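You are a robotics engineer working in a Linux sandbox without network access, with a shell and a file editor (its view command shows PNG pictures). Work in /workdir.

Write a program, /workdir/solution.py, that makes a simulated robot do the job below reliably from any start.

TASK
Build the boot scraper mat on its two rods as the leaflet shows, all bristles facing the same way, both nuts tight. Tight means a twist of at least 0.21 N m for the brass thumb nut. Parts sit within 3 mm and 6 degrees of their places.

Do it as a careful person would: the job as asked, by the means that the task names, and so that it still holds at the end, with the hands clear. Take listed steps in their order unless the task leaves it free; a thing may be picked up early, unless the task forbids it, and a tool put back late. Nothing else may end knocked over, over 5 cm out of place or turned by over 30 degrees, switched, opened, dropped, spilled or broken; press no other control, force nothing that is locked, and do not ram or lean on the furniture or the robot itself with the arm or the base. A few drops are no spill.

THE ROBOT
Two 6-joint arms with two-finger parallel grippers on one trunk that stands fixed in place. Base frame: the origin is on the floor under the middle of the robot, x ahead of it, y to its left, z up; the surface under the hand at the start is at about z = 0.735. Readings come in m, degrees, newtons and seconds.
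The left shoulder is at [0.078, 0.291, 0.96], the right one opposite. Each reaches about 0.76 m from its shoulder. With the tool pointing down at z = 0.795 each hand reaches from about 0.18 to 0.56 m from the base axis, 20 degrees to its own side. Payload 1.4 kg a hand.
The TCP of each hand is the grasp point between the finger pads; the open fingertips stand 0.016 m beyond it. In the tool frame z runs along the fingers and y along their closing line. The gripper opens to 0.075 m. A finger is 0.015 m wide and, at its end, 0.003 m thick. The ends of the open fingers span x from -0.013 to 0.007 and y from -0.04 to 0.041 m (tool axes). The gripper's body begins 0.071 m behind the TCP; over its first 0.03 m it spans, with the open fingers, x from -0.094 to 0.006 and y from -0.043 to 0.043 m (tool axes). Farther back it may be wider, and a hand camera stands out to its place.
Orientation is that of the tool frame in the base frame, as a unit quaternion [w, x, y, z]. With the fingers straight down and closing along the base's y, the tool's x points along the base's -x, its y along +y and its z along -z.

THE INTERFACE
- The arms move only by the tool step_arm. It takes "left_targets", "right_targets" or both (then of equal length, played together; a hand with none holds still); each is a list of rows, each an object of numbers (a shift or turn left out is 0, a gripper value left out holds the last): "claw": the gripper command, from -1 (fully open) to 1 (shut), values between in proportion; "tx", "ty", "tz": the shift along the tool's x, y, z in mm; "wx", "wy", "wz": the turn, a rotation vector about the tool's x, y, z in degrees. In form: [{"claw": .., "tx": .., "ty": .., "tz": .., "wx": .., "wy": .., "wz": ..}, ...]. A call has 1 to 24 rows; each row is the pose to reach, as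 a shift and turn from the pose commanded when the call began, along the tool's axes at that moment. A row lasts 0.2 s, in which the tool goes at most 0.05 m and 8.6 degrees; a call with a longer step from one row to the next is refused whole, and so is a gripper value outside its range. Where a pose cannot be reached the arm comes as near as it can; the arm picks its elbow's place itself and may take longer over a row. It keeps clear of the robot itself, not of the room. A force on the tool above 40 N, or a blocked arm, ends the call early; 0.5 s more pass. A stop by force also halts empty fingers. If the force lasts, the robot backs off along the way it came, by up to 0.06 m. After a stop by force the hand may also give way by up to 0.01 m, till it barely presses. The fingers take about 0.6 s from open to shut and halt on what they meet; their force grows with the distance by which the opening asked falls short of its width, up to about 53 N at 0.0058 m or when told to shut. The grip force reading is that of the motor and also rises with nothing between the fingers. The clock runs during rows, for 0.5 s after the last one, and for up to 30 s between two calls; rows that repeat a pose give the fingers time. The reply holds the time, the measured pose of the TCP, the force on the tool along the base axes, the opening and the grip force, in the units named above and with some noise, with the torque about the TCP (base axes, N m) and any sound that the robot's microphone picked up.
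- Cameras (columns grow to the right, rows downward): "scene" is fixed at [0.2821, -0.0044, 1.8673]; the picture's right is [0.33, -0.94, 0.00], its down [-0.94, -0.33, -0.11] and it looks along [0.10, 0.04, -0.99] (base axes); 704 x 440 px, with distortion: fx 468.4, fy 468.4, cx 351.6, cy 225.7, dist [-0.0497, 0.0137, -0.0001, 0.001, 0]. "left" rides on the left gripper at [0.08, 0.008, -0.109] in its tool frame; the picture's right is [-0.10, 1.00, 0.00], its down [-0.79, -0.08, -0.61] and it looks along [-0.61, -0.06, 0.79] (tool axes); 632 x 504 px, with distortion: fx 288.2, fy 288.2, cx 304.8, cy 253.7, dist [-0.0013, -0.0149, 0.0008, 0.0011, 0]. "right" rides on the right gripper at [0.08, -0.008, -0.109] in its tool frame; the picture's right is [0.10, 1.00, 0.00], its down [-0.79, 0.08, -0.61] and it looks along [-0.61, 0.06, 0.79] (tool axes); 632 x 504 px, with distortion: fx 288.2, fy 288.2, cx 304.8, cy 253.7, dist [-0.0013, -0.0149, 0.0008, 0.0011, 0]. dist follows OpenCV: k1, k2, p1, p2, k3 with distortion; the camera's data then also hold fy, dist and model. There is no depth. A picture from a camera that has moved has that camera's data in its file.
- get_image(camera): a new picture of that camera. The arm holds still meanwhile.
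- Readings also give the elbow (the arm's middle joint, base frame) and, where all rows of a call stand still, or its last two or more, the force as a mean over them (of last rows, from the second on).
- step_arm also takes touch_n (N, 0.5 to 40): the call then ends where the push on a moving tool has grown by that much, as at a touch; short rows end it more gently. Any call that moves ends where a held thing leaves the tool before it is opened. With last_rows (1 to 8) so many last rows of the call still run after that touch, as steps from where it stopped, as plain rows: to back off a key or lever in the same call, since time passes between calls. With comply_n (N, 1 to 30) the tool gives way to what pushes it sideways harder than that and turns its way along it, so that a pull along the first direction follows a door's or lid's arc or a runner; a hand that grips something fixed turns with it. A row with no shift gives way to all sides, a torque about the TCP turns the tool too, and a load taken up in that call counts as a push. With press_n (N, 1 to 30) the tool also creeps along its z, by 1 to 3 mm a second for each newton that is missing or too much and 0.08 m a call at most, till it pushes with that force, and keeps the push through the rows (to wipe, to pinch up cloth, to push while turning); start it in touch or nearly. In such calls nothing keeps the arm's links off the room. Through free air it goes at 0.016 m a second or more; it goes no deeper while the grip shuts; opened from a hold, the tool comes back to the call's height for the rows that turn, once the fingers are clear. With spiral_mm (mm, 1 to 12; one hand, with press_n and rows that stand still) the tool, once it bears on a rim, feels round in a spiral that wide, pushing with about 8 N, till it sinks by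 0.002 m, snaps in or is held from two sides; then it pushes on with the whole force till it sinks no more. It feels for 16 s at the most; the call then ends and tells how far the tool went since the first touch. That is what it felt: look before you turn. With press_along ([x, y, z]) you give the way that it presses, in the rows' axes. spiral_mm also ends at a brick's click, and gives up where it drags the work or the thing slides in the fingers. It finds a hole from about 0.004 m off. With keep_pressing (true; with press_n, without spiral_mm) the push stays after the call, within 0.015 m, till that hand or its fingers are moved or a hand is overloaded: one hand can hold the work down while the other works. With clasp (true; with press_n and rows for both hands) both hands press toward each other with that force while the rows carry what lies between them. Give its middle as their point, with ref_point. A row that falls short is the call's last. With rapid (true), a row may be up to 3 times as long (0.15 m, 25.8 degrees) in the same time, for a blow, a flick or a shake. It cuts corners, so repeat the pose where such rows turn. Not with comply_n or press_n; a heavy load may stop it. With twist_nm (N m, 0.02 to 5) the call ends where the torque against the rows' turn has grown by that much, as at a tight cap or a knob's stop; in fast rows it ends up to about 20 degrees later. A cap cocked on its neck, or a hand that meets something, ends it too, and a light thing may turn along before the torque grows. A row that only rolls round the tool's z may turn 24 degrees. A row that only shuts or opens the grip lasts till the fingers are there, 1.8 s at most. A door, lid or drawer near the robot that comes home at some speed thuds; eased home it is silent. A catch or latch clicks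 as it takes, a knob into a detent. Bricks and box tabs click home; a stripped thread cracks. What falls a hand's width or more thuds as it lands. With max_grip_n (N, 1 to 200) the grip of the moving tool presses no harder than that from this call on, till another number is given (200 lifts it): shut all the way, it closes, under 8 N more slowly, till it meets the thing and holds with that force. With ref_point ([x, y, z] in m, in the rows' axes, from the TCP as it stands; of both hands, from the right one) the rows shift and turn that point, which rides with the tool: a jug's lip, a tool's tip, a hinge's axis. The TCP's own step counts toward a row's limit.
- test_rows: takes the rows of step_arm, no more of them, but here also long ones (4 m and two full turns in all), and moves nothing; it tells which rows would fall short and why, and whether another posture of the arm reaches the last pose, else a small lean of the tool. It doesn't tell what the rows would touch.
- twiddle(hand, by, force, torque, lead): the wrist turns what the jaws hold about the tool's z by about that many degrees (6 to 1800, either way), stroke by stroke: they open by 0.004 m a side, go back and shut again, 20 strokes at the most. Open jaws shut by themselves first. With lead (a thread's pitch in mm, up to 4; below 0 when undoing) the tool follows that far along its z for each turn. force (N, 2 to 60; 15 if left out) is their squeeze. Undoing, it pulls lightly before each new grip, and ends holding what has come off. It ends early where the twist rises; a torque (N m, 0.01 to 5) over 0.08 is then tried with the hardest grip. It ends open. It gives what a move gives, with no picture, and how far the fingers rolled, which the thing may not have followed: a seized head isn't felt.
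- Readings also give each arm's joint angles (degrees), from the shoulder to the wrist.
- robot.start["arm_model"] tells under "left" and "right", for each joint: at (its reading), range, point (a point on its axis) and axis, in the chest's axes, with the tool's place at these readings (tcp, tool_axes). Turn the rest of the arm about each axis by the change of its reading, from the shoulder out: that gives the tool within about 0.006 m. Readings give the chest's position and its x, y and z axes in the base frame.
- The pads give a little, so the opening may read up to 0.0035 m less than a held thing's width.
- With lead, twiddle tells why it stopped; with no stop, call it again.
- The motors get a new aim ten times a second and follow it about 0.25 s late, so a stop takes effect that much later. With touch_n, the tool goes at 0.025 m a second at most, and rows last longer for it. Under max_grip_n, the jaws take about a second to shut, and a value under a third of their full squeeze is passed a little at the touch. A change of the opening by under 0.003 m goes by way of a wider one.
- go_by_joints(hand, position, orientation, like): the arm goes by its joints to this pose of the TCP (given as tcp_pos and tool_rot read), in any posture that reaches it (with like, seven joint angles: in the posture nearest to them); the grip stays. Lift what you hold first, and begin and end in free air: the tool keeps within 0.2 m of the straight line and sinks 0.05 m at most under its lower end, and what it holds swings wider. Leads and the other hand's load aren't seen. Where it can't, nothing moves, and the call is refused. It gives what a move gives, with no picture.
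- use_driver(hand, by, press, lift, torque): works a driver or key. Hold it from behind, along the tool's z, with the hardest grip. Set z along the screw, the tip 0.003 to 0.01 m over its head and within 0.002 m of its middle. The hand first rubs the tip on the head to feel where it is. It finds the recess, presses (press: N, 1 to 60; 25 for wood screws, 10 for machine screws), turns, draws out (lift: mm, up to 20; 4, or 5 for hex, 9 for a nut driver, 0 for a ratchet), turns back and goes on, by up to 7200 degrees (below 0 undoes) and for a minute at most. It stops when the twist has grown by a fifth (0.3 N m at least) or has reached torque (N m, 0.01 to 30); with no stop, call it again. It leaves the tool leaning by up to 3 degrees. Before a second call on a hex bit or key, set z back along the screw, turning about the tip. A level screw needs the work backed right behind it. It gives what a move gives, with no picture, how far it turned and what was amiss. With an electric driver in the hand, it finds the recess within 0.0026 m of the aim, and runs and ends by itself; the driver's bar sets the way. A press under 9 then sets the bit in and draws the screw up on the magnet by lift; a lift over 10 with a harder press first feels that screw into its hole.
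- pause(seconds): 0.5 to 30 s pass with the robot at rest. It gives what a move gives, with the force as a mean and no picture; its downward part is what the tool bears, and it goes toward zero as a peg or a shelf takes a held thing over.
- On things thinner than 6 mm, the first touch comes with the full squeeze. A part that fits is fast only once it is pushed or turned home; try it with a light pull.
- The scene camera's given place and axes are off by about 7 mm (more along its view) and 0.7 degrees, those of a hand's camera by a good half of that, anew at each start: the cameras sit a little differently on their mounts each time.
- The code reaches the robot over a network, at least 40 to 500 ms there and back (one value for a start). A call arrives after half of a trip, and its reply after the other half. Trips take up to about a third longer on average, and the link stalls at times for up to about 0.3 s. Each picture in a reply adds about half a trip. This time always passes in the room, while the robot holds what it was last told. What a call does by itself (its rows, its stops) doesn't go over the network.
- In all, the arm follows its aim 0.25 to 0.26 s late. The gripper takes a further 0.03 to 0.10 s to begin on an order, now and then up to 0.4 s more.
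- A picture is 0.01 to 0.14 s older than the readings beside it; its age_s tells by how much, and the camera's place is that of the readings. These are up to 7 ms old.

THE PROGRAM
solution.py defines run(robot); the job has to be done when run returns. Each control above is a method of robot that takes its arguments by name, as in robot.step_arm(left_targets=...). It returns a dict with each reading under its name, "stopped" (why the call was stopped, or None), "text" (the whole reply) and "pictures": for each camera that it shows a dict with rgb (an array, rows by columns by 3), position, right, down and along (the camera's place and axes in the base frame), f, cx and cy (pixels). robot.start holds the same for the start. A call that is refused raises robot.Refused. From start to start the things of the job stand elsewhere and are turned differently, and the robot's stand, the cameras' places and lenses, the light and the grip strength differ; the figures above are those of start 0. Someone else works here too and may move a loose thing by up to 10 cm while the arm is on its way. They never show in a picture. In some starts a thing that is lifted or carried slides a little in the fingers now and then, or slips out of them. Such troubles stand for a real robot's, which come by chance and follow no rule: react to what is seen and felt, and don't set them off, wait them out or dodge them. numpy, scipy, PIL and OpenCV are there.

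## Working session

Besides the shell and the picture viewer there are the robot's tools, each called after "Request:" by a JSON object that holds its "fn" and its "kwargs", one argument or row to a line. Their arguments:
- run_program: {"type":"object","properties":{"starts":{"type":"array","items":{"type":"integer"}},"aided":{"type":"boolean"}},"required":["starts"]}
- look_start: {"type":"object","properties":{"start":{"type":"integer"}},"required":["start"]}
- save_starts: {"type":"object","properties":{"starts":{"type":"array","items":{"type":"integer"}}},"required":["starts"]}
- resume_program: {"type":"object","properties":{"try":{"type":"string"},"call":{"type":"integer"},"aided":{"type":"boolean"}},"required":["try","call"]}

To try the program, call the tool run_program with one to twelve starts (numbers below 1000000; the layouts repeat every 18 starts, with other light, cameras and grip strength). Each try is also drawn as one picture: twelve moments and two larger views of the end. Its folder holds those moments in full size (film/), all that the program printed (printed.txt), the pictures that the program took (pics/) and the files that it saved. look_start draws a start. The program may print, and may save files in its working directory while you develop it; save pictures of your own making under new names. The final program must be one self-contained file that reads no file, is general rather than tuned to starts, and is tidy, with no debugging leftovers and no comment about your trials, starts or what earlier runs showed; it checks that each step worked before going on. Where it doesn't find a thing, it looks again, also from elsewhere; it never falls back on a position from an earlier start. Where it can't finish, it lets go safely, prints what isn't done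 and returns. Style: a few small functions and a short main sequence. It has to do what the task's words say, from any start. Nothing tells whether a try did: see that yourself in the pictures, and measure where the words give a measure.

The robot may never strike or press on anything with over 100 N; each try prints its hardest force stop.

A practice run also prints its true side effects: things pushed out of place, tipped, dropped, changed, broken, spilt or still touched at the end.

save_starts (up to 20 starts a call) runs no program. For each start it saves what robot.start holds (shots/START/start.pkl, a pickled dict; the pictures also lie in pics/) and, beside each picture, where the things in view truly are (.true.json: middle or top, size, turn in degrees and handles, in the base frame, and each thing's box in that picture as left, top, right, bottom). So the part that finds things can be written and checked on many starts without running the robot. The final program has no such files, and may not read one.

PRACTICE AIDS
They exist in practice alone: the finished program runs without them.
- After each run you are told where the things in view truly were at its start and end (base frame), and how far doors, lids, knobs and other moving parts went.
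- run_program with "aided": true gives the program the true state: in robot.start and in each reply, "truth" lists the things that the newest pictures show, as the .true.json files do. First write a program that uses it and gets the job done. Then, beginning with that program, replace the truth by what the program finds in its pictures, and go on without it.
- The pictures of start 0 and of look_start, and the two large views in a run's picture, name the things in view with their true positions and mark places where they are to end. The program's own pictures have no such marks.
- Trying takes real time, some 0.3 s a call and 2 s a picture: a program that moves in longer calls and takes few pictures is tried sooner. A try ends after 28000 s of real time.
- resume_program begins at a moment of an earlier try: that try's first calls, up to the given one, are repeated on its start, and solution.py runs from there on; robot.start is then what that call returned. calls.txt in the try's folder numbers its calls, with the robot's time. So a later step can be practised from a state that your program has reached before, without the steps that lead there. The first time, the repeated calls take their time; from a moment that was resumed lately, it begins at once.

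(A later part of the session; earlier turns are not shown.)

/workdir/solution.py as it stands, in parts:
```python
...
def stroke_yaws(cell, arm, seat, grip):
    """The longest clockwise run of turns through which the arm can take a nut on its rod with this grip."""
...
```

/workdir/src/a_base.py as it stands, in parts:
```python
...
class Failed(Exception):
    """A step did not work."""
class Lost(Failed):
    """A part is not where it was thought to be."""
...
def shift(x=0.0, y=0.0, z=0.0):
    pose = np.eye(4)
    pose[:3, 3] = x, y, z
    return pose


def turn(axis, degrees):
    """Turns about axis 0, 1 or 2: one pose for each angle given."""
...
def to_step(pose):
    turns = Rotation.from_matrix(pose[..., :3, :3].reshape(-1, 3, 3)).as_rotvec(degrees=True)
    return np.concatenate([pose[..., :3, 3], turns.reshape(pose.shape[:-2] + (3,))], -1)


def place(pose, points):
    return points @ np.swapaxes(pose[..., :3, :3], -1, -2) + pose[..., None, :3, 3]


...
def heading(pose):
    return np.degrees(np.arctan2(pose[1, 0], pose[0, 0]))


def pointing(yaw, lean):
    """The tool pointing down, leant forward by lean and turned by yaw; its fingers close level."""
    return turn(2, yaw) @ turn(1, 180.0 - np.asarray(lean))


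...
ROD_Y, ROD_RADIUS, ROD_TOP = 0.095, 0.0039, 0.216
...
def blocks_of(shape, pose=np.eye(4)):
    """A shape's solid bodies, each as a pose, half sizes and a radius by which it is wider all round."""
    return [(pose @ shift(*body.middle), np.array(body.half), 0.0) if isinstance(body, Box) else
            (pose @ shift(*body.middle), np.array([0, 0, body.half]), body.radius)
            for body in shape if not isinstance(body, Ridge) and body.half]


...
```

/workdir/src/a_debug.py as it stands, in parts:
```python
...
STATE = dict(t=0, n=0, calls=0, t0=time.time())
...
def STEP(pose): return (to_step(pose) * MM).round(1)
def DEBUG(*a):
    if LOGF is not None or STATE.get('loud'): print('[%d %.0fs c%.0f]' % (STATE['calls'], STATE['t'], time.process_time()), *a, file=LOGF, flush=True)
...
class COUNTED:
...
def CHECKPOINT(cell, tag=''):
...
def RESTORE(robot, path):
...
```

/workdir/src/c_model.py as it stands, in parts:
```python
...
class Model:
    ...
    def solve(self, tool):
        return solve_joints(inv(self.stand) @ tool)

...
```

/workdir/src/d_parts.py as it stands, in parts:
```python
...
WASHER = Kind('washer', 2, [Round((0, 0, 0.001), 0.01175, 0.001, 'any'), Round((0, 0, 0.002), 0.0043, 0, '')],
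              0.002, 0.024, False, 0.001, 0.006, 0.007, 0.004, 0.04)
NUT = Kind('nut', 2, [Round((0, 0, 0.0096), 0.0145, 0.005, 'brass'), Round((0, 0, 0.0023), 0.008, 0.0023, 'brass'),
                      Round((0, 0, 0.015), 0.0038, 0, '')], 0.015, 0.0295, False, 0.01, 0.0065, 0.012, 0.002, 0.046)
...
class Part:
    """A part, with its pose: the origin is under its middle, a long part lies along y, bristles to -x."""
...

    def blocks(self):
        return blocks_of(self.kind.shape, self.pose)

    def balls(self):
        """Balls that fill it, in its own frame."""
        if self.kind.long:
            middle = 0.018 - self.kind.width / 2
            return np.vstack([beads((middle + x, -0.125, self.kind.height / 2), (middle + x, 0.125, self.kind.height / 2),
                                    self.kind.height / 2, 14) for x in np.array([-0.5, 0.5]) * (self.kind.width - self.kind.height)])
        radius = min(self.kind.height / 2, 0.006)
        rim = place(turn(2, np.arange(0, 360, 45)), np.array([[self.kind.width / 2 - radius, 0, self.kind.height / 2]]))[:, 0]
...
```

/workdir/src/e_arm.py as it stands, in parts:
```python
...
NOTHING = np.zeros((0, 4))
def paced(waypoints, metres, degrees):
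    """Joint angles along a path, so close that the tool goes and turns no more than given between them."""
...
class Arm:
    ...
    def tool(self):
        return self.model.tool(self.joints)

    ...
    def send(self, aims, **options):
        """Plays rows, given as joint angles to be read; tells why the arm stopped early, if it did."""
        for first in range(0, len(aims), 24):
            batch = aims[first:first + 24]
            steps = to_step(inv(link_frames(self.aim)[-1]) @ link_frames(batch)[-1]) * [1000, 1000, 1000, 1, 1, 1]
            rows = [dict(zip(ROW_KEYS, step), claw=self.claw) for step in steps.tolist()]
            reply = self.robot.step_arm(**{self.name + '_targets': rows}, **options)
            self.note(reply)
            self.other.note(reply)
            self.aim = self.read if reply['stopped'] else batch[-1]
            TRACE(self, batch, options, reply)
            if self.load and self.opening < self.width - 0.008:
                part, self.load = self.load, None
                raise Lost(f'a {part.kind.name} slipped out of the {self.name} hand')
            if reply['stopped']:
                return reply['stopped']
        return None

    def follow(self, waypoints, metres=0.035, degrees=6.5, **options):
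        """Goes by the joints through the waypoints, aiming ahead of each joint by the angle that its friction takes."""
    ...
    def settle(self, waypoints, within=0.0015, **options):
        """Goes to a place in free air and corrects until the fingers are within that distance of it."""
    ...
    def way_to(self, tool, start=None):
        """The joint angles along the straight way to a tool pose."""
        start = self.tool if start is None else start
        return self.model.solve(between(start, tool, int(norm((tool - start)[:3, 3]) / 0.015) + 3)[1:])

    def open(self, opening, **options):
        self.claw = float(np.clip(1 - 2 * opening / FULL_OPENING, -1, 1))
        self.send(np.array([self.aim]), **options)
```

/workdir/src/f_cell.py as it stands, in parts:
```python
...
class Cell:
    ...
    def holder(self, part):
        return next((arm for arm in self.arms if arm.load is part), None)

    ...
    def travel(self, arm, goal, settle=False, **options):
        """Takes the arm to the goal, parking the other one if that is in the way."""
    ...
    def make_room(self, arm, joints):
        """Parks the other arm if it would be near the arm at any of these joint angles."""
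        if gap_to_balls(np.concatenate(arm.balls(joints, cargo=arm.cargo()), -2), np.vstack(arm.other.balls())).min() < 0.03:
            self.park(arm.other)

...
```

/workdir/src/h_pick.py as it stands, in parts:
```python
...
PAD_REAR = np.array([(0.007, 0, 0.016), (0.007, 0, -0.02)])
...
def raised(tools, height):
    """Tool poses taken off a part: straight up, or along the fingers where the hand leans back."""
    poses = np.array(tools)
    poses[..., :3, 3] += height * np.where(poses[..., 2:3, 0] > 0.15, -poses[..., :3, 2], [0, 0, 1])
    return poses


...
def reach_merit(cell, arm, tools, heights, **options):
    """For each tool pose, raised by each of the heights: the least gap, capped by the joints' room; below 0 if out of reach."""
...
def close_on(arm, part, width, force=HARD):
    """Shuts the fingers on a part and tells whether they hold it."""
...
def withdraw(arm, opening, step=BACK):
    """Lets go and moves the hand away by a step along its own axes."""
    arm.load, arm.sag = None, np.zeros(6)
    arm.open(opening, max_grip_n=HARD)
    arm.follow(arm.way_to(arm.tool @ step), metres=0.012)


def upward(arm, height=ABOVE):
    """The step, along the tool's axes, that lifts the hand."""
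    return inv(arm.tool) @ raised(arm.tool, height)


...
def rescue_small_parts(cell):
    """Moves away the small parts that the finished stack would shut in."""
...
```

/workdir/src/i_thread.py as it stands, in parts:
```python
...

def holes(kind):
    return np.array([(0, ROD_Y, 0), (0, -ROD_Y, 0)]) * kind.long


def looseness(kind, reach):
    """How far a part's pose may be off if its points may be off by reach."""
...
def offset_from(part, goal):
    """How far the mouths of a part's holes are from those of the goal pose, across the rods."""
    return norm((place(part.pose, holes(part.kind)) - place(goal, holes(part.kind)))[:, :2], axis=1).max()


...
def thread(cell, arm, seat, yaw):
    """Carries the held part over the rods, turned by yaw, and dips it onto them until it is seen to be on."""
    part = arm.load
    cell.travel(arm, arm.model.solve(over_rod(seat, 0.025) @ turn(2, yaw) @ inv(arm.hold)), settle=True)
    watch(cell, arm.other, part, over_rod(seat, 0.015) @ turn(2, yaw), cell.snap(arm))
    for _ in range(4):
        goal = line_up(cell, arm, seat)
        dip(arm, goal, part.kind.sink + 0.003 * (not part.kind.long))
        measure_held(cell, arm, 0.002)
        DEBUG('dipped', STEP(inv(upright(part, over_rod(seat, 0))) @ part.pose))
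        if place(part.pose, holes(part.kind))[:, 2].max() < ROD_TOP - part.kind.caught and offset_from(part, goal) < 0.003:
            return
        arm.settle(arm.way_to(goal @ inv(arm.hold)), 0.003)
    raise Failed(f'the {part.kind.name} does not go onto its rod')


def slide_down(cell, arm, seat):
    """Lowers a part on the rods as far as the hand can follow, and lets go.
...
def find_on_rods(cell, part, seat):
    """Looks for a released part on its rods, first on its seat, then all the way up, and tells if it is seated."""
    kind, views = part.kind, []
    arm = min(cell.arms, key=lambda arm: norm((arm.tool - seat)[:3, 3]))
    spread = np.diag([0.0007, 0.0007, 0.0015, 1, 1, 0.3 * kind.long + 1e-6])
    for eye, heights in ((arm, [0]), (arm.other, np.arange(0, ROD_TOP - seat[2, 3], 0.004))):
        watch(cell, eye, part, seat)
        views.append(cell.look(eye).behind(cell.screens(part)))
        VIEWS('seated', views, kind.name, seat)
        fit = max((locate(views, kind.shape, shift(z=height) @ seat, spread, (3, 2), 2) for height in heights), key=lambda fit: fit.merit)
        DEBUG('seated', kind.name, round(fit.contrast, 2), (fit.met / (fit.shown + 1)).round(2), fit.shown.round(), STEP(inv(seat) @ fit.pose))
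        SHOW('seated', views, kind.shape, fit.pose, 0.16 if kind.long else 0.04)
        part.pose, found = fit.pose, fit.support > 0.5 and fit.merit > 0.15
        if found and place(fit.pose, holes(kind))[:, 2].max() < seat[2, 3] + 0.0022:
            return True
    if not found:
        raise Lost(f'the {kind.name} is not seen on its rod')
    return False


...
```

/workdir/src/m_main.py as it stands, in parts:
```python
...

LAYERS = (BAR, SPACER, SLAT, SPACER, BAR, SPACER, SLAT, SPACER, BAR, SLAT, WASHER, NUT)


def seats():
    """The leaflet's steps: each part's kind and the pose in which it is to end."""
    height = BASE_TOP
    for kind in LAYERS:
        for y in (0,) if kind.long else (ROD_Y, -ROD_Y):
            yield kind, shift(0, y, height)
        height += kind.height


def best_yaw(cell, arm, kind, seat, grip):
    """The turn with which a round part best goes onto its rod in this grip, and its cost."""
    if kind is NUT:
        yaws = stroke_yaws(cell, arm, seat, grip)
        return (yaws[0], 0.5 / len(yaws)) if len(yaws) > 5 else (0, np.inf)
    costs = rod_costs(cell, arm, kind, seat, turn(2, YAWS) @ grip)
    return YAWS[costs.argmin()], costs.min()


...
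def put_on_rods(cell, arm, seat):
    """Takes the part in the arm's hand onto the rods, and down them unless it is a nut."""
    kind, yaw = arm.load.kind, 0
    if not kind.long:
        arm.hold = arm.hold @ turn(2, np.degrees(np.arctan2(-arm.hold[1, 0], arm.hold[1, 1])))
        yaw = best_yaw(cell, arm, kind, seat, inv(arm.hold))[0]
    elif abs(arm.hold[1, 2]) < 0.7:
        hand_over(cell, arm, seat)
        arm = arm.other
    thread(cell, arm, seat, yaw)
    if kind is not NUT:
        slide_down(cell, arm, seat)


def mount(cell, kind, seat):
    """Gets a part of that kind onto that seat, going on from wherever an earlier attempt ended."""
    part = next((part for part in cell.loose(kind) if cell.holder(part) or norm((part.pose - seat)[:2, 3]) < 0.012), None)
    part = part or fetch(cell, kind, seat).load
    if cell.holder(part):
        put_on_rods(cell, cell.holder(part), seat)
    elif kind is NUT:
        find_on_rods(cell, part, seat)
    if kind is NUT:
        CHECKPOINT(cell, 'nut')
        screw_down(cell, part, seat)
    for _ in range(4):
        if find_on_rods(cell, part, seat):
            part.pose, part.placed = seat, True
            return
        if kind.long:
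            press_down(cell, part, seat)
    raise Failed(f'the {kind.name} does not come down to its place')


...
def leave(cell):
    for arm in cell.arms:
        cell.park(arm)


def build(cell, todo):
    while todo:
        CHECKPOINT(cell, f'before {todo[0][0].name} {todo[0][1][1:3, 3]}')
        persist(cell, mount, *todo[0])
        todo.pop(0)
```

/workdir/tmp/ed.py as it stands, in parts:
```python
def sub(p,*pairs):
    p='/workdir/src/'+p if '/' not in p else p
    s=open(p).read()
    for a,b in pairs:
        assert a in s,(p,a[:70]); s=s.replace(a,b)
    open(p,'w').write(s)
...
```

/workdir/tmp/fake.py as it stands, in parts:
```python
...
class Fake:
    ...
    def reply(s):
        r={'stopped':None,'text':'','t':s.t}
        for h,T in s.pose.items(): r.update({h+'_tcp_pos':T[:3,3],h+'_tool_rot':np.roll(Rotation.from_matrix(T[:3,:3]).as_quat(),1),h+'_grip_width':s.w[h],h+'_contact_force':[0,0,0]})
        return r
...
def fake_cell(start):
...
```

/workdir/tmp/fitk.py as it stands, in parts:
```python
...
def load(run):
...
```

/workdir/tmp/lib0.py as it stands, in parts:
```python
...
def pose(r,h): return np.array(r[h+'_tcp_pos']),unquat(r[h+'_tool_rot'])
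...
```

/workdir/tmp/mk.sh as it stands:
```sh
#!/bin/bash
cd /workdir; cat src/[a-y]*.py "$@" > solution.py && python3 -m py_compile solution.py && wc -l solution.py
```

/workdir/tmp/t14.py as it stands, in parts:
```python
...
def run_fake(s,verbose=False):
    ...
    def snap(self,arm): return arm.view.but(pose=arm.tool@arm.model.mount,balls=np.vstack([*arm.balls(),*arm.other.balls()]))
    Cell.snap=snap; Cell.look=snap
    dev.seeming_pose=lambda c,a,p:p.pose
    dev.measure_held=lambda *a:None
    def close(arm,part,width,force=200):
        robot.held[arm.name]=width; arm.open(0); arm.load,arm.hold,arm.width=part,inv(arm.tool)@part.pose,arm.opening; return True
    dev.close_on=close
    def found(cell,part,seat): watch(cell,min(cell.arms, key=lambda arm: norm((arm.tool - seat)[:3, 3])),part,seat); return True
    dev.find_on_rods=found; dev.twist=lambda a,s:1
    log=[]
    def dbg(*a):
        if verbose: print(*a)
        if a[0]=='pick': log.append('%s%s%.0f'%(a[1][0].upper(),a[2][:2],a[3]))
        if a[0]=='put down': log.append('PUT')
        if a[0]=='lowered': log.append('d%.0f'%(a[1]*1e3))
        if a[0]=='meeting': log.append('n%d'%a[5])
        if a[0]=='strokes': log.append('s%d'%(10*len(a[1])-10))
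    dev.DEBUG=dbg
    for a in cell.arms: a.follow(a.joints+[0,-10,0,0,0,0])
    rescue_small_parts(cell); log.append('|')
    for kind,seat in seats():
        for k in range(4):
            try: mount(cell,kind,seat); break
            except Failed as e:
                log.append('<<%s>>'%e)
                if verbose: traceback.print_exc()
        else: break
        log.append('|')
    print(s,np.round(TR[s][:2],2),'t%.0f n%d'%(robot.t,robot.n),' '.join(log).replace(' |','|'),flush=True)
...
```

```bash
cd /workdir && cp -r src src_run012 && cat tmp/ed.py && cat > src/k_nut.py <<'EOF'


# ---------------------------------------------------------------- the nuts

SNUG, TIGHT = 0.17, 0.38
STROKE_STEP, MOST_TURNS = 7.5, 10


def longest_stroke(cell, arm, nut, seat, lean):
    """Tool poses along the longest clockwise stroke that the arm can give a nut with this lean.

    The grip is so deep that it holds the nut all the way down the thread."""
    grip = shift(0.001, 0, 0.001) @ pointing(0, lean) @ shift(*-PAD_REAR[0])
    tools = seat @ turn(2, np.arange(180, -180, -STROKE_STEP)) @ grip
    free = np.flatnonzero(reach_merit(cell, arm, tools, (0.002, 0.02, 0.045), opening=NUT.release, cargo=NOTHING, without=[nut]) > 0.004)
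    run = max(np.split(free, np.flatnonzero(np.diff(free) > 1) + 1), key=len)
    return tools[run[max(len(run) - 17, 0) // 2:][:17]]


def twist(arm, seat):
    """The torque with which the nut resists the hand, about its rod."""
    force, moment = (np.array(arm.reply[arm.name + reading]) for reading in ('_contact_force', '_moment'))
    return (moment + np.cross(arm.tool[:3, 3] - seat[:3, 3], force))[2]


def steps_done(arm, tools):
    """The index of the pose along a stroke that the hand is nearest to."""
    return norm(to_step(inv(tools) @ arm.tool)[:, 3:], axis=1).argmin()


def tighten(arm, seat, tools):
    """Turns the nut on through these poses in small steps until it is tight, and gives the torque reached."""
    twists = [twist(arm, seat)] * 2
    for joints in paced(arm.model.solve(tools), 1, STROKE_STEP / 1.5):
        arm.follow(joints)
        twists.append(twist(arm, seat))
        DEBUG('tighten', round(heading(arm.load.pose), 1), round(twists[-1], 2))
        if np.mean(twists[-3:]) > TIGHT:
            break
    return np.mean(twists[-3:])


def screw_down(cell, nut, seat):
    """Turns a nut that is on its rod down stroke by stroke until it is tight."""
    arm, tools = max(((arm, longest_stroke(cell, arm, nut, seat, lean)) for arm, lean in product(cell.arms, (36, 43, 50, 56))),
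                     key=lambda choice: len(choice[1]))
    DEBUG('strokes', arm.name, len(tools), STEP(tools[0]) if len(tools) else None)
    if len(tools) < 4:
        raise Failed('the nut is out of reach')
    way, pushing = arm.model.solve(tools), arm.model.solve(shift(z=-0.004) @ tools)
    arm.open(NUT.release)
    cell.make_room(arm, way)
    cell.travel(arm, arm.model.solve(raised(tools[0], 0.04)), settle=True)
    back, torque = arm.way_to(tools[0]), 0
    for _ in range(int(MOST_TURNS * 360 / STROKE_STEP / (len(tools) - 1))):
        arm.settle(back, 0.002, degrees=8.2)
        if not close_on(arm, nut, NUT.width):
            break
        if torque < SNUG:
            arm.follow(np.vstack([pushing[1:-1], way[-1]]), degrees=8.2, twist_nm=0.2)
            torque = twist(arm, seat)
        DEBUG('stroke', round(torque, 2), STEP(inv(tools[-1]) @ arm.tool))
        if torque >= SNUG or arm.reply['stopped']:
            torque = tighten(arm, seat, tools[steps_done(arm, tools):])
        if torque > TIGHT:
            break
        arm.load = None
        arm.open(NUT.release)
        back = way[steps_done(arm, tools)::-1]
    withdraw(arm, NUT.release, upward(arm, 0.04))
    if torque <= TIGHT:
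        raise Failed('the nut does not get tight')
EOF
cat > tmp/e1.py <<'EOF'
exec(open('/workdir/tmp/ed.py').read())
sub('src/m_main.py', '''    if kind is NUT:
        yaws = stroke_yaws(cell, arm, seat, grip)
        return (yaws[0], 0.5 / len(yaws)) if len(yaws) > 5 else (0, np.inf)
''', '')
sub('src/m_main.py', '''def seats():''', '''def seats():''')
sub('src/m_main.py', '''SLAT, WASHER, NUT)
''', '''SLAT, WASHER, NUT)
ROD_LEANS = (0, 15, 30, 36, 42)
''')
sub('src/m_main.py', '''onto the rods, and down them unless it is a nut."""''', '''onto the rods and down them."""''')
sub('src/m_main.py', '''    if kind is not NUT:
        slide_down(cell, arm, seat)
''', '''    slide_down(cell, arm, seat)
''')
sub('src/m_main.py', '''cell.holder(part) or norm((part.pose - seat)[:2, 3]) < 0.012), None)''', '''cell.holder(part) or part.at_rods()), None)''')
sub('src/d_parts.py', '''    def blocks(self):
        return blocks_of(self.kind.shape, self.pose)
''', '''    def blocks(self):
        return blocks_of(self.kind.shape, self.pose)

    def holes(self, pose=None):
        """The lower mouths of its holes, as it is or in that pose."""
        return place(self.pose if pose is None else pose, np.array([(0, ROD_Y, 0), (0, -ROD_Y, 0)]) * self.kind.long)

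    def at_rods(self):
        return (norm(abs(self.holes()[:, :2]) - (0, ROD_Y), axis=1) < 0.012).all()
''')
sub('src/i_thread.py', '''def holes(kind):
    return np.array([(0, ROD_Y, 0), (0, -ROD_Y, 0)]) * kind.long


''', '')
sub('src/i_thread.py', '''norm((place(part.pose, holes(part.kind)) - place(goal, holes(part.kind)))[:, :2], axis=1).max()''', '''norm((part.holes() - part.holes(goal))[:, :2], axis=1).max()''')
sub('src/i_thread.py', '''place(part.pose, holes(part.kind))[:, 2].max()''', '''part.holes()[:, 2].max()''')
sub('src/i_thread.py', '''place(fit.pose, holes(kind))[:, 2].max()''', '''part.holes()[:, 2].max()''')
sub('src/e_arm.py', '''                raise Lost(f'a {part''', '''                raise (Failed if part.at_rods() else Lost)(f'a {part''')
EOF
python3 tmp/e1.py; grep -n "holes(" src/*.py; cat > tmp/t17.py <<'EOF'
from fake import *
for s in range(18):
  if s in (9,11,14,16,8): continue
  cell=fake_cell(s); cell.keep_out=[]; cell.parts=[]
  for k,seat in list(seats())[:-2]:
      p=Part(k,seat); p.placed=True; cell.parts.append(p)
  out=[]
  for k,seat in list(seats())[-2:]:
      p=Part(k,seat); cell.parts.append(p)
      out.append(' | '.join(' '.join('%3d'%(7.5*len(longest_stroke(cell,a,p,seat,l))-7.5) for l in (30,36,43,50,56,62)) for a in cell.arms))
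      p.placed=True
  print('%2d'%s,'  ||  '.join(out))
EOF
cd tmp; head -30 dev.py; cd ..; OMP_NUM_THREADS=1 PYTHONPATH=tmp python3 tmp/t17.py
```

```text
def sub(p,*pairs):
    p='/workdir/src/'+p if '/' not in p else p
    s=open(p).read()
    for a,b in pairs:
        assert a in s,(p,a[:70]); s=s.replace(a,b)
    open(p,'w').write(s)
def cut(p,a,b,new):
    p='/workdir/src/'+p if '/' not in p else p
    s=open(p).read(); i=s.index(a); j=s.index(b,i) if b else len(s); open(p,'w').write(s[:i]+new+s[j:])
src/i_thread.py:13:def holes(kind):
src/i_thread.py:100:    return norm((place(part.pose, holes(part.kind)) - place(goal, holes(part.kind)))[:, :2], axis=1).max()
src/i_thread.py:136:        if place(part.pose, holes(part.kind))[:, 2].max() < ROD_TOP - part.kind.caught and offset_from(part, goal) < 0.003:
src/i_thread.py:174:        if found and place(fit.pose, holes(kind))[:, 2].max() < seat[2, 3] + 0.0022:
import sys,pickle,time,glob; sys.path.insert(0,'/workdir/tmp')
from mont import mont,pic
for _f in sorted(glob.glob('/workdir/src/[a-y]*.py')): exec(compile(open(_f).read(),_f,'exec'))
np.set_printoptions(suppress=True,linewidth=180,precision=4)
def draw(view,items,scale=1,crop=None,flip=False):
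    im=cv2.resize(view.picture['rgb'],None,fx=scale,fy=scale,interpolation=cv2.INTER_CUBIC)
    for shape,pose in items:
        e,_=view.edges(shape,pose)
        for u,v in (view.project(place(pose,e.points))+.5)*scale-.5: cv2.circle(im,(int(round(u*16)),int(round(v*16))),10 if scale<3 else 16,(0,255,0),-1,cv2.LINE_AA,4)
    if crop is not None:
        u,v=(view.project(np.array(crop[0]))*scale).astype(int); r=int(crop[1]*scale); u=int(np.clip(u,0,im.shape[1])); v=int(np.clip(v,0,im.shape[0])); im=np.pad(im,((r,r),(r,r),(0,0)))[v:v+2*r,u:u+2*r]
    return im[::-1,::-1] if flip else im
def loadviews(f,spread=None):
    d=pickle.load(open(f,'rb')); V=[]
    for x in d[0]:
        v=View(*x[:5]); V.append(v)
        if len(x)>5: v.spread=x[5]
        elif spread is not None: v.spread=spread
    return (V,)+tuple(d[1:])
def sends(r):
    f=open(f'runs/{r}/sends.pkl','rb'); out=[]
    while True:
        try: out.append(pickle.load(f))
        except EOFError: return outTraceback (most recent call last):
  File "/workdir/tmp/e1.py", line 2, in <module>
    sub('src/m_main.py', '''    if kind is NUT:
    ~~~^^^^^^^^^^^^^^^^^^^^^^^^^^^^^^^^^^^^^^^^
            yaws = stroke_yaws(cell, arm, seat, grip)
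            ^^^^^^^^^^^^^^^^^^^^^^^^^^^^^^^^^^^^^^^^^
            return (yaws[0], 0.5 / len(yaws)) if len(yaws) > 5 else (0, np.inf)
            ^^^^^^^^^^^^^^^^^^^^^^^^^^^^^^^^^^^^^^^^^^^^^^^^^^^^^^^^^^^^^^^^^^^
    ''', '')
    ^^^^^^^^
  File "<string>", line 5, in sub
ValueError: too many values to unpack (expected 2)
Traceback (most recent call last):
  File "/workdir/tmp/t17.py", line 1, in <module>
    from fake import *
  File "/workdir/tmp/fake.py", line 1, in <module>
    from dev import *
  File "/workdir/tmp/dev.py", line 2, in <module>
    from mont import mont,pic
  File "/workdir/tmp/mont.py", line 1, in <module>
    import cv2, numpy as np, pickle
ModuleNotFoundError: No module named 'cv2'
```

```bash
cd /workdir && cat >> tmp/ed.py <<'EOF'

def rep(p,a,b): sub(p,(a,b))
EOF
sed -i 's/^sub(/rep(/' tmp/e1.py && python3 tmp/e1.py; grep -n "holes(" src/*.py; OMP_NUM_THREADS=1 python3 tmp/t17.py
```

```text
src/d_parts.py:31:    def holes(self, pose=None):
src/d_parts.py:36:        return (norm(abs(self.holes()[:, :2]) - (0, ROD_Y), axis=1) < 0.012).all()
src/i_thread.py:96:    return norm((part.holes() - part.holes(goal))[:, :2], axis=1).max()
src/i_thread.py:132:        if part.holes()[:, 2].max() < ROD_TOP - part.kind.caught and offset_from(part, goal) < 0.003:
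src/i_thread.py:170:        if found and part.holes()[:, 2].max() < seat[2, 3] + 0.0022:
 0  90 105 120 120 120 120 |  -7  37  82  97  90  82  ||   -7  -7  -7  60  67  67 | 112 120 120 120 120 120
 1 105 120 120 120 120 120 |  -7  -7  37  75  75  75  ||   -7  -7  67  90  82  82 |  97 112 120 120 120 120
 2  22  82  97 112 120 120 |  -7  -7  30  75  82  82  ||   -7  -7  -7  -7  52  60 |  82 105 112 120 120 120
 3  -7  -7  60  82  97 112 |  -7  -7  -7  15  60  75  ||   -7  -7  -7  -7  -7  37 |  -7  52  82 105 112 120
 4  67  97 112 120 120 120 |  45  90 105 120  97  97  ||   -7  -7  -7  -7  52  52 | 120 120 120 120 120 120
 5  -7  -7  60  90  97 112 |  97 112 120 120 112 105  ||   -7  -7  -7  -7  -7  -7 | 120 120 120 120 120 120
 6  -7  37  82  97 112 120 |  -7  -7  67  97  97  90  ||   -7  -7  -7  -7  -7  45 |  90 105 120 120 120 120
 7 120 120 120 120 120 120 | 120 120 120 120  97  90  ||   -7  -7  52  82  67  67 | 120 120 120 120 120 120
10 112 120 120 120 120 120 |  60  90 105 120  90  90  ||   -7  -7  67  90  75  75 | 120 120 120 120 120 120
12  75  97 112 120 120 120 | 112 120 120 120 105  97  ||   -7  -7  -7  -7  37  45 | 120 120 120 120 120 120
13 105 120 120 120 120 120 |  97 112 120 120  97  90  ||   -7  -7  -7  60  60  60 | 120 120 120 120 120 120
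15  -7  -7  -7  52  75  90 |  60  90 112 120 112 105  ||   -7  -7  -7  -7  -7  -7 | 105 112 120 120 120 120
17  -7  37  82  97 112 120 |  -7  -7  -7  -7  15  60  ||   -7  -7  -7  -7  45  67 |  -7  -7  75  90 105 120
```

```bash
cd /workdir && sed -i "s/log.append('s%d'%(10\*len(a\[1\])-10))/log.append('s%s%d'%(a[1][0],7.5*a[2]-7.5))/" tmp/t14.py && python3 - <<'EOF'
s=open('/workdir/tmp/t14.py').read()
s=s.replace("    rescue_small_parts(cell); log.append('|')\n    for kind,seat in seats():","""    todo=list(seats())
    if os.environ.get('NUTS'):
        cell.parts=[p for p in cell.parts if p.kind is NUT]
        for k,seat in todo[:-2]:
            p=Part(k,seat); p.placed=True; cell.parts.append(p)
        todo=todo[-2:]
    rescue_small_parts(cell); log.append('|')
    for kind,seat in todo:""").replace("dev.twist=lambda a,s:1","""count=[0]
    def tw(a,s): count[0]+=1; return 0.02*(count[0]%30)
    dev.twist=tw""")
open('/workdir/tmp/t14.py','w').write(s)
EOF
cd tmp/.. && (NUTS=1 OMP_NUM_THREADS=1 python3 tmp/t14.py 0 3 5 7 & NUTS=1 OMP_NUM_THREADS=1 python3 tmp/t14.py 8 15 17 12; wait)
```

```text
8 [ 0.58 -0.04] t143 n68 | Lnu8 d-3 sl97| <<no nut can be taken>> <<no nut can be taken>> <<no nut can be taken>> <<no nut can be taken>>
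0 [ 0.48 -0.04] t147 n67 | Rnu8 d-3 sl120| <<no nut can be taken>> <<no nut can be taken>> <<no nut can be taken>> <<no nut can be taken>>
15 [ 0.53 -0.18] t231 n101 | Rnu8 d-3 sr120| Rnu5 PUT Rnu8 d-3 sr120|
3 [ 0.58 -0.04] t212 n100 Lnu5 PUT| Lnu8 d-3 sl97| Rnu8 d-3 sr112|
5 [ 0.48 -0.18] t153 n68 | Rnu8 d-3 sr120| <<no nut can be taken>> <<no nut can be taken>> <<no nut can be taken>> <<no nut can be taken>>
17 [0.58 0.02] t203 n90 | Lnu8 d-3 sl112| Rnu8 d-3 sr105|
7 [ 0.38 -0.08] t201 n89 | Rnu8 d-3 sl120| Lnu2 d-3 sr120|
12 [ 0.43 -0.14] t204 n88 | Lnu8 d-3 sl120| Rnu8 d-3 sr120|
```

```bash
cd /workdir && cat > tmp/z2.py <<'EOF'


def run(robot):
    global SNUG, TIGHT
    cell = RESTORE(COUNTED(robot), '/workdir/runs/012_start27/state918.pkl')
    todo = list(seats())[-2:]
    try:
        build(cell, todo)
        CHECKPOINT(cell, 'done')
        SNUG, TIGHT = -1, 0.7
        MOST = globals().__setitem__('MOST_TURNS', 0.7)
        part = next(p for p in cell.parts if p.kind is NUT and p.pose[1, 3] > 0)
        part.placed = False
        screw_down(cell, part, list(seats())[-2][1])
    except Failed as failure:
        print('Not done:', failure, len(todo))
    leave(cell)
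    print('end', STATE['calls'], round(STATE['t']), round(time.time() - STATE['t0']))
EOF
tmp/mk.sh tmp/z2.py; (OMP_NUM_THREADS=1 python3 tmp/t14.py 8 0 5 3 17 15 > tmp/t14.out 2>&1 &)
```

```text
1870 solution.py
```

Request:
{"fn": "resume_program", "kwargs": {
  "try": "012_start27",
  "call": 918
}}

```text
start 27: the program ran to its end; ended at 2310 s after 405 calls; force stops 0; side effects: none; picture: runs/013_start27/film.png
truly, at the start (base frame, m): coir bristle bar middle [0.491, 0.174, 0.758], turned 0.0 degrees; black spacer middle [0.329, 0.046, 0.755], turned -61.0 degrees; black spacer middle [0.396, 0.058, 0.755], turned 20.0 degrees; dark wooden slat middle [0.491, -0.245, 0.756], turned 0.0 degrees; black spacer middle [0.332, -0.088, 0.755], turned -159.0 degrees; black spacer middle [0.34, -0.024, 0.755], turned -5.0 degrees; coir bristle bar middle [0.491, 0.251, 0.758], turned 0.0 degrees; black spacer middle [0.471, -0.172, 0.755], turned -160.0 degrees; black spacer middle [0.591, -0.028, 0.755], turned -156.0 degrees; dark wooden slat middle [0.491, -0.315, 0.756], turned 0.0 degrees; black spacer middle [0.341, -0.177, 0.755], turned 11.0 degrees; black spacer middle [0.446, -0.003, 0.755], turned 53.0 degrees; coir bristle bar middle [0.451, 0.366, 0.758], turned -179.0 degrees; dark wooden slat middle [0.488, -0.466, 0.753], turned 129.0 degrees; wide washer middle [0.371, 0.107, 0.76], turned 90.0 degrees; wide washer middle [0.436, 0.107, 0.76], turned 90.0 degrees
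truly, at the end (base frame, m): coir bristle bar middle [0.522, -0.035, 0.776], turned -90.0 degrees; black spacer middle [0.526, -0.13, 0.829], turned -1.0 degrees; dark wooden slat middle [0.526, -0.035, 0.939], turned -90.0 degrees; black spacer middle [0.526, -0.129, 0.867], turned -96.0 degrees; coir bristle bar middle [0.522, -0.034, 0.848], turned -90.0 degrees; dark wooden slat middle [0.526, -0.034, 0.883], turned 89.0 degrees; black spacer middle [0.526, -0.129, 0.795], turned 22.0 degrees; coir bristle bar middle [0.522, -0.035, 0.919], turned -91.0 degrees; dark wooden slat middle [0.527, -0.035, 0.812], turned -90.0 degrees; wide washer middle [0.525, -0.13, 0.949], turned -11.0 degrees; brass thumb nut middle [0.526, -0.13, 0.958], turned -121.0 degrees; brass thumb nut middle [0.527, 0.06, 0.958], turned 143.0 degrees
1100 1841 a nut slipped out of the right hand
1132 1913 a nut is not where it was
end 1323 2310 4387
```

```bash
cd /workdir; cat tmp/t14.out; grep -v " send \| fix \| rods \|show\|settle\| held \|offset" runs/013_start27/debug.txt | cut -c1-150 | head -230
```

```text
8 [ 0.58 -0.04] t1034 n442 Lsp8 PUT Rsp8 PUT Rnu8 PUT Rsp4 PUT| Lbr8 n40 d38| Lsp8 d82| Rsp8 d82| Rsl8 n40 d7| Lsp8 d46| Rsp8 d46| Lbr8 n40 d7| Lsp8 d7| Rsp8 d7| Rsl8 n1 d0| Lsp8 d7| Rsp8 d7| Lbr8 n33 d18| Rsl8 n34 d16| Lwa8 d4| Rwa8 d4| Lnu8 d-3 sl97| Rnu8 d-3 sr112|
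0 [ 0.48 -0.04] t1023 n428 Lnu8 PUT Rsp4 PUT| Lbr8 n19 d113| Lsp8 d82| Rsp8 d82| Rsl8 n16 d14| Lsp8 d46| Rsp8 d46| Lbr8 n21 d36| Lsp8 d7| Rsp8 d7| Rsl8 n16 d0| Lsp8 d7| Rsp8 d7| Lbr8 n21 d12| Rsl2 n6 d16| Lwa8 d4| Rwa8 d4| Rnu8 d-3 sl120| Rnu8 d-3 sr120|
5 [ 0.48 -0.18] t1112 n464 Rnu8 PUT Rsp8 PUT Rsp8 PUT Rsp5 PUT| Rbr8 n6 d38| Lsp8 d82| Rsp8 d82| Rsl8 n11 d7| Rsp8 d46| Rsp8 d46| Rbr-1 n1 d0| Lsp8 d7| Rsp8 d7| Rsl8 n17 d0| Rsp8 d7| Rsp8 d7| Rbr8 n1 d0| Rsl8 n5 d16| Rwa8 d4| Rwa8 d4| Rnu8 d-3 sr120| Rnu8 d-3 sr120|
3 [ 0.58 -0.04] t1078 n456 Lnu8 PUT Rsp8 PUT Lsp8 PUT Rsp0 PUT| Lbr8 n2 d38| Lsp8 d82| Rsp8 d82| Rsl8 n40 d7| Lsp8 d46| Rsp8 d46| Lbr8 n40 d7| Lsp8 d7| Rsp8 d7| Rsl8 n1 d0| Lsp8 d7| Rsp8 d7| Lbr8 n33 d18| Rsl8 n12 d16| Lwa8 d4| Rwa8 d4| Lnu8 d-3 sl97| Rnu8 d-3 sr112|
17 [0.58 0.02] t999 n426 Lsp8 PUT Lsp8 PUT Lsp8 PUT| Lbr8 n40 d38| Lsp8 d82| Rsp8 d82| Rsl8 n40 d7| Lsp8 d46| Rsp8 d46| Lbr8 n40 d0| Lsp8 d7| Rsp8 d7| Rsl8 n40 d7| Lsp8 d7| Rsp8 d7| Lbr5 n6 d6| Rsl8 n40 d16| Lwa8 d4| Rwa8 d4| Lnu8 d-3 sl112| Rnu8 d-3 sr105|
15 [ 0.53 -0.18] t1106 n456 Rsp8 PUT Rsp4 PUT| Rbr6 n12 d38| Rsp8 d82| Rsp8 d82| Rsl8 n17 d0| Rsp8 d46| Rsp8 d46| Lbr8 n40 <<no free way for the right arm>> n40 d108| Rsp8 d7| Rsp8 d7| Rsl8 n20 d0| Rsp8 d7| Rsp8 d7| Lbr8 n40 d36| Rsl8 n22 d16| Rwa8 d4| Rwa8 d4| Rnu8 d-3 sr120| Rnu5 PUT Rnu8 d-3 sr120|
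[919 1460s c1] CHECKPOINT 919 before nut [0.095 0.204]
[919 1460s c1] pick right nut 7.9 [-133.4 -143.8    0.3    0.    -0.     0. ] tool z [ 0.33  0.58 -0.74] 0.0475
[925 1470s c2] lying nut 0.71 0.89 [66.6] [-3.9 -1.5 -0.   0.5 -0.4  0. ]
[929 1474s c2] at grasp [2.  1.3 1.2 0.  0.1 0.2] dz -2.2
[930 1476s c2] closed nut 0.0288 55.3
[936 1489s c5] watch left 120 31 1.5 [-0.08  0.15 -0.01] [ -7.  26.   4.   5. -40. -10.]
[962 1517s c11] dipped [-1.   0.4 -4.4  0.2 -1.   0. ]
[962 1517s c11] lowered 0.008 [-1.   0.4  7.6  0.2 -1.   0. ]
[965 1522s c11] CHECKPOINT 965 nut
[965 1522s c11] strokes left 17 [ -6.6  89.9 219.8 -40.3 118.7  21.4]
[970 1535s c12] closed nut 0.029 56.0
[971 1540s c12] stroke 0.04 [ 3.5  0.9  1.3 -0.2  1.   0.5]
[974 1546s c12] closed nut 0.0291 56.1
[975 1551s c12] stroke 0.07 [-0.5  0.8 -0.9 -0.2  0.5  0.2]
[978 1558s c12] closed nut 0.0291 55.6
[979 1563s c12] stroke 0.06 [-0.9  0.9 -0.9 -0.3  0.5  0.1]
[982 1570s c12] closed nut 0.029 56.2
[983 1575s c12] stroke 0.05 [-0.4  0.7 -0.3 -0.4  0.5 -0.1]
[986 1582s c12] closed nut 0.0291 56.8
[987 1587s c12] stroke 0.03 [-0.6  0.2 -0.3 -0.5  0.2 -0. ]
[990 1594s c12] closed nut 0.0291 56.1
[991 1599s c12] stroke 0.01 [ 1.8  0.7  0.7 -0.3  0.8 -0.1]
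[994 1606s c12] closed nut 0.0291 56.3
[995 1611s c12] stroke 0.02 [ 0.5  0.5 -0.  -0.3  0.4 -0. ]
[998 1618s c12] closed nut 0.0285 56.4
[999 1623s c12] stroke 0.07 [-0.1  0.7 -0.2 -0.3  0.5  0.3]
[1002 1630s c12] closed nut 0.0291 56.2
[1003 1635s c12] stroke 0.05 [ 0.3  0.6  0.  -0.5  0.5 -0. ]
[1006 1642s c12] closed nut 0.029 56.1
[1007 1646s c12] stroke 0.02 [-0.3  0.6 -0.5 -0.3  0.4 -0.2]
[1010 1653s c12] closed nut 0.0288 56.3
[1011 1658s c12] stroke 0.02 [-0.2  0.4 -0.2 -0.4  0.3  0. ]
[1014 1666s c12] closed nut 0.0283 55.5
[1015 1670s c12] stroke 0.0 [-0.   0.5  0.2 -0.4  0.4 -0.1]
[1018 1677s c12] closed nut 0.0287 55.9
[1019 1682s c13] stroke 0.07 [ 1.5  0.5  0.9 -0.4  0.7 -0.2]
[1022 1689s c13] closed nut 0.0284 55.6
[1023 1694s c13] stroke 0.05 [ 0.6  0.1  0.  -0.5  0.4 -0. ]
[1026 1701s c13] closed nut 0.0283 56.0
[1027 1706s c13] stroke 0.05 [ 0.1  0.4 -0.2 -0.5  0.2 -0.2]
[1030 1713s c13] closed nut 0.0281 55.6
[1031 1718s c13] stroke 0.09 [ 1.   0.7  0.6 -0.1  0.5 -0. ]
[1034 1725s c13] closed nut 0.0283 55.9
[1035 1729s c13] stroke 0.05 [ 1.3  0.5  0.3 -0.3  0.3 -0.1]
[1038 1736s c13] closed nut 0.0286 55.7
[1039 1742s c13] stroke 0.05 [ 0.8  0.6  0.2 -0.4  0.4 -0. ]
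[1042 1749s c13] closed nut 0.0283 56.1
[1043 1752s c13] stroke -0.04 [ -3.7  -7.6   6.4 -78.7  -1.  -52. ]
[1044 1753s c13] tighten 16.5 0.04
[1045 1755s c13] tighten 13.5 0.12
[1046 1756s c13] tighten 10.0 0.15
[1047 1757s c13] tighten 6.3 0.14
[1048 1758s c13] tighten 2.7 0.15
[1049 1759s c13] tighten -0.9 0.13
[1050 1760s c13] tighten -4.6 0.17
[1051 1762s c13] tighten -8.8 0.23
[1052 1763s c13] tighten -12.1 0.16
[1053 1764s c13] tighten -16.0 0.24
[1054 1765s c13] tighten -19.3 0.19
[1055 1766s c13] tighten -23.2 0.27
[1056 1767s c13] tighten -26.6 0.28
[1057 1769s c13] tighten -30.6 0.26
[1058 1770s c13] tighten -34.2 0.29
[1059 1771s c13] tighten -37.6 0.32
[1060 1772s c13] tighten -41.6 0.37
[1061 1773s c13] tighten -45.3 0.37
[1062 1774s c13] tighten -48.8 0.39
[1063 1776s c13] tighten -52.3 0.42
[1065 1778s c16] watch left 120 64 2.39 [-0.1   0.08  0.08] [-43.  13.  25.  -5.  14.  72.]
[1067 1784s c17] seated nut 0.67 [0.73] [66.] [-0.4  0.9  1.  -0.4 -0.8  0. ]
[1068 1786s c17] CHECKPOINT 1068 before nut [-0.095  0.204]
[1068 1786s c17] pick right nut 7.8 [  51.3 -157.8    0.3   -0.1   -0.1   -0. ] tool z [ 0. -0. -1.] 0.0475
[1072 1794s c18] lying nut 0.62 0.67 [61.6] [ 3.4  1.9 -0.2 -0.  -0.  -0. ]
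[1078 1799s c18] at grasp [ 1.3 -0.9  1.   0.1  0.3 -0. ] dz -1.0
[1079 1800s c18] closed nut 0.0291 56.1
[1087 1824s c19] put down [-122.3   -9.3    0.    -0.    -0.  -166.3] [ 3.  -0.6 -0.6 -0.2 -0.3 -0.1]
[1089 1827s c19] pick right nut 7.9 [-125.4   -9.5    0.    -0.    -0.  -166.4] tool z [ 0.48  0.46 -0.74] 0.0475
[1094 1834s c20] lying nut 0.7 0.84 [67.] [ 2.3  1.   0.3 -0.2  0.5  0. ]
[1098 1838s c20] at grasp [ 0.5  1.5  1.  -0.3 -0.2  0. ] dz -1.1
[1099 1839s c20] closed nut 0.029 55.9
[1100 1841s c20] FAILED a nut slipped out of the right hand
[1127 1899s c29] nut 0.66 0.87 0.76 [62. 62. 62. 62.] True [-131.9   -9.7    0.1    0.1    0.     0. ]
[1127 1899s c29] nut 0.23 0.44 0.51 [68. 53.  0.  0.] True [-145.  -647.8  -12.     0.    -0.     0. ]
[1127 1899s c29] nut 0.21 0.51 0.4 [68. 53.  0.  0.] True [-136.9 -628.   -12.    -0.1    0.     0. ]
[1127 1899s c29] nut 0.2 0.49 0.4 [68. 33. 47. 70.] True [ -70.1 -621.9  -11.8   -0.1   -0.     0. ]
[1127 1899s c29] stock [('bristle bar', 0), ('slat', 0), ('spacer', 0), ('nut', 1), ('washer', 0)]
[1127 1899s c29] pick right nut 7.9 [-131.9   -9.7    0.1    0.1    0.     0. ] tool z [-0.    0.67 -0.74] 0.0475
[1132 1913s c30] lying nut 0.0 0.0 [67.] [ 0.  0. -0.  0.  0.  0.]
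[1132 1913s c30] FAILED a nut is not where it was
[1159 1970s c39] nut 0.61 0.75 0.81 [62. 62. 62. 62.] True [-71.   57.5   0.3   0.    0.   -0. ]
[1159 1970s c39] stock [('bristle bar', 0), ('slat', 0), ('spacer', 0), ('nut', 1), ('washer', 0)]
[1159 1970s c39] pick right nut 7.8 [-71.   57.5   0.3   0.    0.   -0. ] tool z [ 0.67  0.   -0.74] 0.0475
[1163 1980s c40] lying nut 0.78 0.78 [67.] [-3.8  2.2 -0.2  0.  -0.5 -0. ]
[1165 1983s c40] at grasp [-0.2 -0.8  0.4 -0.   0.2 -0.1] dz -0.2
[1166 1985s c40] closed nut 0.028 55.4
[1170 1994s c43] watch left 120 98 1.83 [-0.06  0.21  0.  ] [-23.  43. -27.  25. -57.  -3.]
[1181 2010s c48] dipped [ 1.  -0.3 -4.7 -1.1 -2.3 -0. ]
[1182 2013s c48] lowered 0.0 [ 3.1 -1.   6.9 -0.7 -1.1  0. ]
[1185 2016s c48] CHECKPOINT 1185 nut
[1185 2016s c48] strokes right 17 [ -0.6 -99.8 221.5 -94.5 107.7  37.2]
[1194 2031s c48] closed nut 0.0284 56.0
[1195 2035s c48] stroke 0.05 [ 2.8  2.1  2.8 -0.4  0.7  0.6]
[1198 2042s c48] closed nut 0.0283 56.3
[1199 2046s c48] stroke 0.05 [-1.6  0.9 -1.5 -0.3 -0.4 -0.2]
[1202 2053s c48] closed nut 0.0285 56.1
[1203 2057s c48] stroke 0.02 [-0.7  1.4 -1.  -0.4 -0.2 -0.1]
[1206 2064s c48] closed nut 0.0282 55.9
[1207 2068s c48] stroke 0.09 [-1.6  1.6 -0.7 -0.2 -0.5 -0.4]
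[1210 2075s c48] closed nut 0.0283 56.0
[1211 2080s c48] stroke 0.03 [-0.4  1.1  0.3 -0.3 -0.1 -0.1]
[1214 2086s c49] closed nut 0.0285 55.9
[1215 2090s c49] stroke 0.1 [-2.3  0.5  0.6 -0.3 -0.2 -0. ]
[1218 2097s c49] closed nut 0.0284 56.1
[1219 2101s c49] stroke 0.06 [-1.2  1.6  0.8 -0.4 -0.1 -0.3]
[1222 2107s c49] closed nut 0.0282 56.5
[1223 2112s c49] stroke 0.07 [-1.   1.   0.2 -0.3 -0.3 -0.2]
[1226 2119s c49] closed nut 0.0283 55.8
[1227 2123s c49] stroke 0.05 [-1.6  1.3 -0.9 -0.4 -0.3 -0.1]
[1230 2130s c49] closed nut 0.0282 55.8
[1231 2134s c49] stroke 0.05 [-0.1  1.2  0.5 -0.3 -0.   0.1]
[1234 2140s c49] closed nut 0.0284 55.9
[1235 2145s c49] stroke 0.05 [-1.3  1.4  0.2 -0.2 -0.2 -0.1]
[1238 2151s c49] closed nut 0.0282 56.2
[1239 2155s c49] stroke -0.03 [-0.2  1.   1.  -0.4 -0.3 -0.1]
[1242 2162s c49] closed nut 0.0285 56.3
[1243 2166s c49] stroke 0.02 [-0.7  1.6  0.7  0.  -0.2  0.1]
[1246 2172s c49] closed nut 0.0281 56.1
[1247 2177s c49] stroke 0.05 [-1.1  1.2  0.8 -0.3 -0.1 -0. ]
[1250 2184s c49] closed nut 0.0282 55.9
[1251 2188s c49] stroke 0.08 [-0.5  0.9  0.8 -0.5 -0.   0.1]
[1254 2194s c49] closed nut 0.0283 56.0
[1255 2199s c49] stroke 0.08 [-1.1  0.9  0.6 -0.4 -0.4 -0.1]
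[1258 2205s c49] closed nut 0.028 56.0
[1259 2209s c49] stroke 0.02 [-0.7  1.2  0.7 -0.3 -0.3  0.1]
[1262 2216s c49] closed nut 0.028 56.1
[1263 2222s c49] stroke 0.13 [-0.4  1.   0.7 -0.6 -0.2 -0.3]
[1266 2229s c49] closed nut 0.028 56.0
[1267 2230s c49] stroke -0.06 [ -4.   -3.    3.9 -73.4  -0.7 -77.2]
[1268 2232s c49] tighten 6.9 0.21
[1269 2233s c49] tighten 3.0 0.16
[1270 2234s c49] tighten -0.8 0.17
[1271 2235s c49] tighten -4.6 0.25
[1272 2236s c49] tighten -7.8 0.23
[1273 2237s c49] tighten -11.7 0.21
[1274 2239s c49] tighten -15.6 0.25
[1275 2240s c50] tighten -19.3 0.22
[1276 2241s c50] tighten -22.6 0.24
[1277 2242s c50] tighten -26.4 0.29
[1278 2243s c50] tighten -30.4 0.31
[1279 2244s c50] tighten -33.8 0.32
[1280 2246s c50] tighten -37.3 0.35
[1281 2247s c50] tighten -41.2 0.38
[1282 2248s c50] tighten -44.7 0.49
[1284 2251s c52] watch right 120 0 2.23 [-0.13 -0.03  0.08] [22. 16. -4. 36. -7.  7.]
[1285 2251s c53] seated nut 0.77 [0.8] [66.] [-0.6 -0.   0.6  0.2 -0.7  0. ]
[1286 2255s c53] CHECKPOINT 1286 done
[1286 2255s c53] strokes left 17 [ -5.9  91.6 220.6 -33.9 126.4  15.8]
[1293 2266s c53] closed nut 0.0284 56.1
[1293 2266s c53] stroke 0 [ -4.7  -4.7   9.5 -92.3   0.  -77.2]
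[1294 2267s c53] tighten -2.5 0.28
[1295 2268s c53] tighten -6.0 0.36
[1296 2269s c53] tighten -9.9 0.38
[1297 2270s c53] tighten -13.4 0.39
[1298 2271s c53] tighten -17.0 0.37
[1299 2272s c53] tighten -20.4 0.47
[1300 2274s c53] tighten -24.1 0.34
[1301 2275s c53] tighten -27.4 0.47
[1302 2276s c53] tighten -31.4 0.5
[1303 2278s c53] tighten -34.7 0.48
[1304 2279s c53] tighten -38.4 0.64
[1305 2280s c53] tighten -42.1 0.71
[1306 2282s c53] tighten -45.9 0.61
[1307 2283s c53] tighten -49.6 0.64
[1308 2285s c53] tighten -53.1 0.65
[1309 2286s c53] tighten -56.7 0.65
[1310 2287s c53] tighten -60.6 0.71
[1311 2289s c53] tighten -64.6 0.57
[1312 2290s c53] tighten -68.7 0.58
[1313 2292s c53] tighten -72.6 0.39
[1314 2293s c53] tighten -77.8 0.2
[1315 2294s c53] tighten -80.5 0.46
[1316 2295s c53] tighten -83.3 0.54
[1317 2297s c53] tighten -86.5 0.69
[1318 2298s c53] tighten -90.8 0.83
[1319 2299s c54] tighten -94.8 0.66
```

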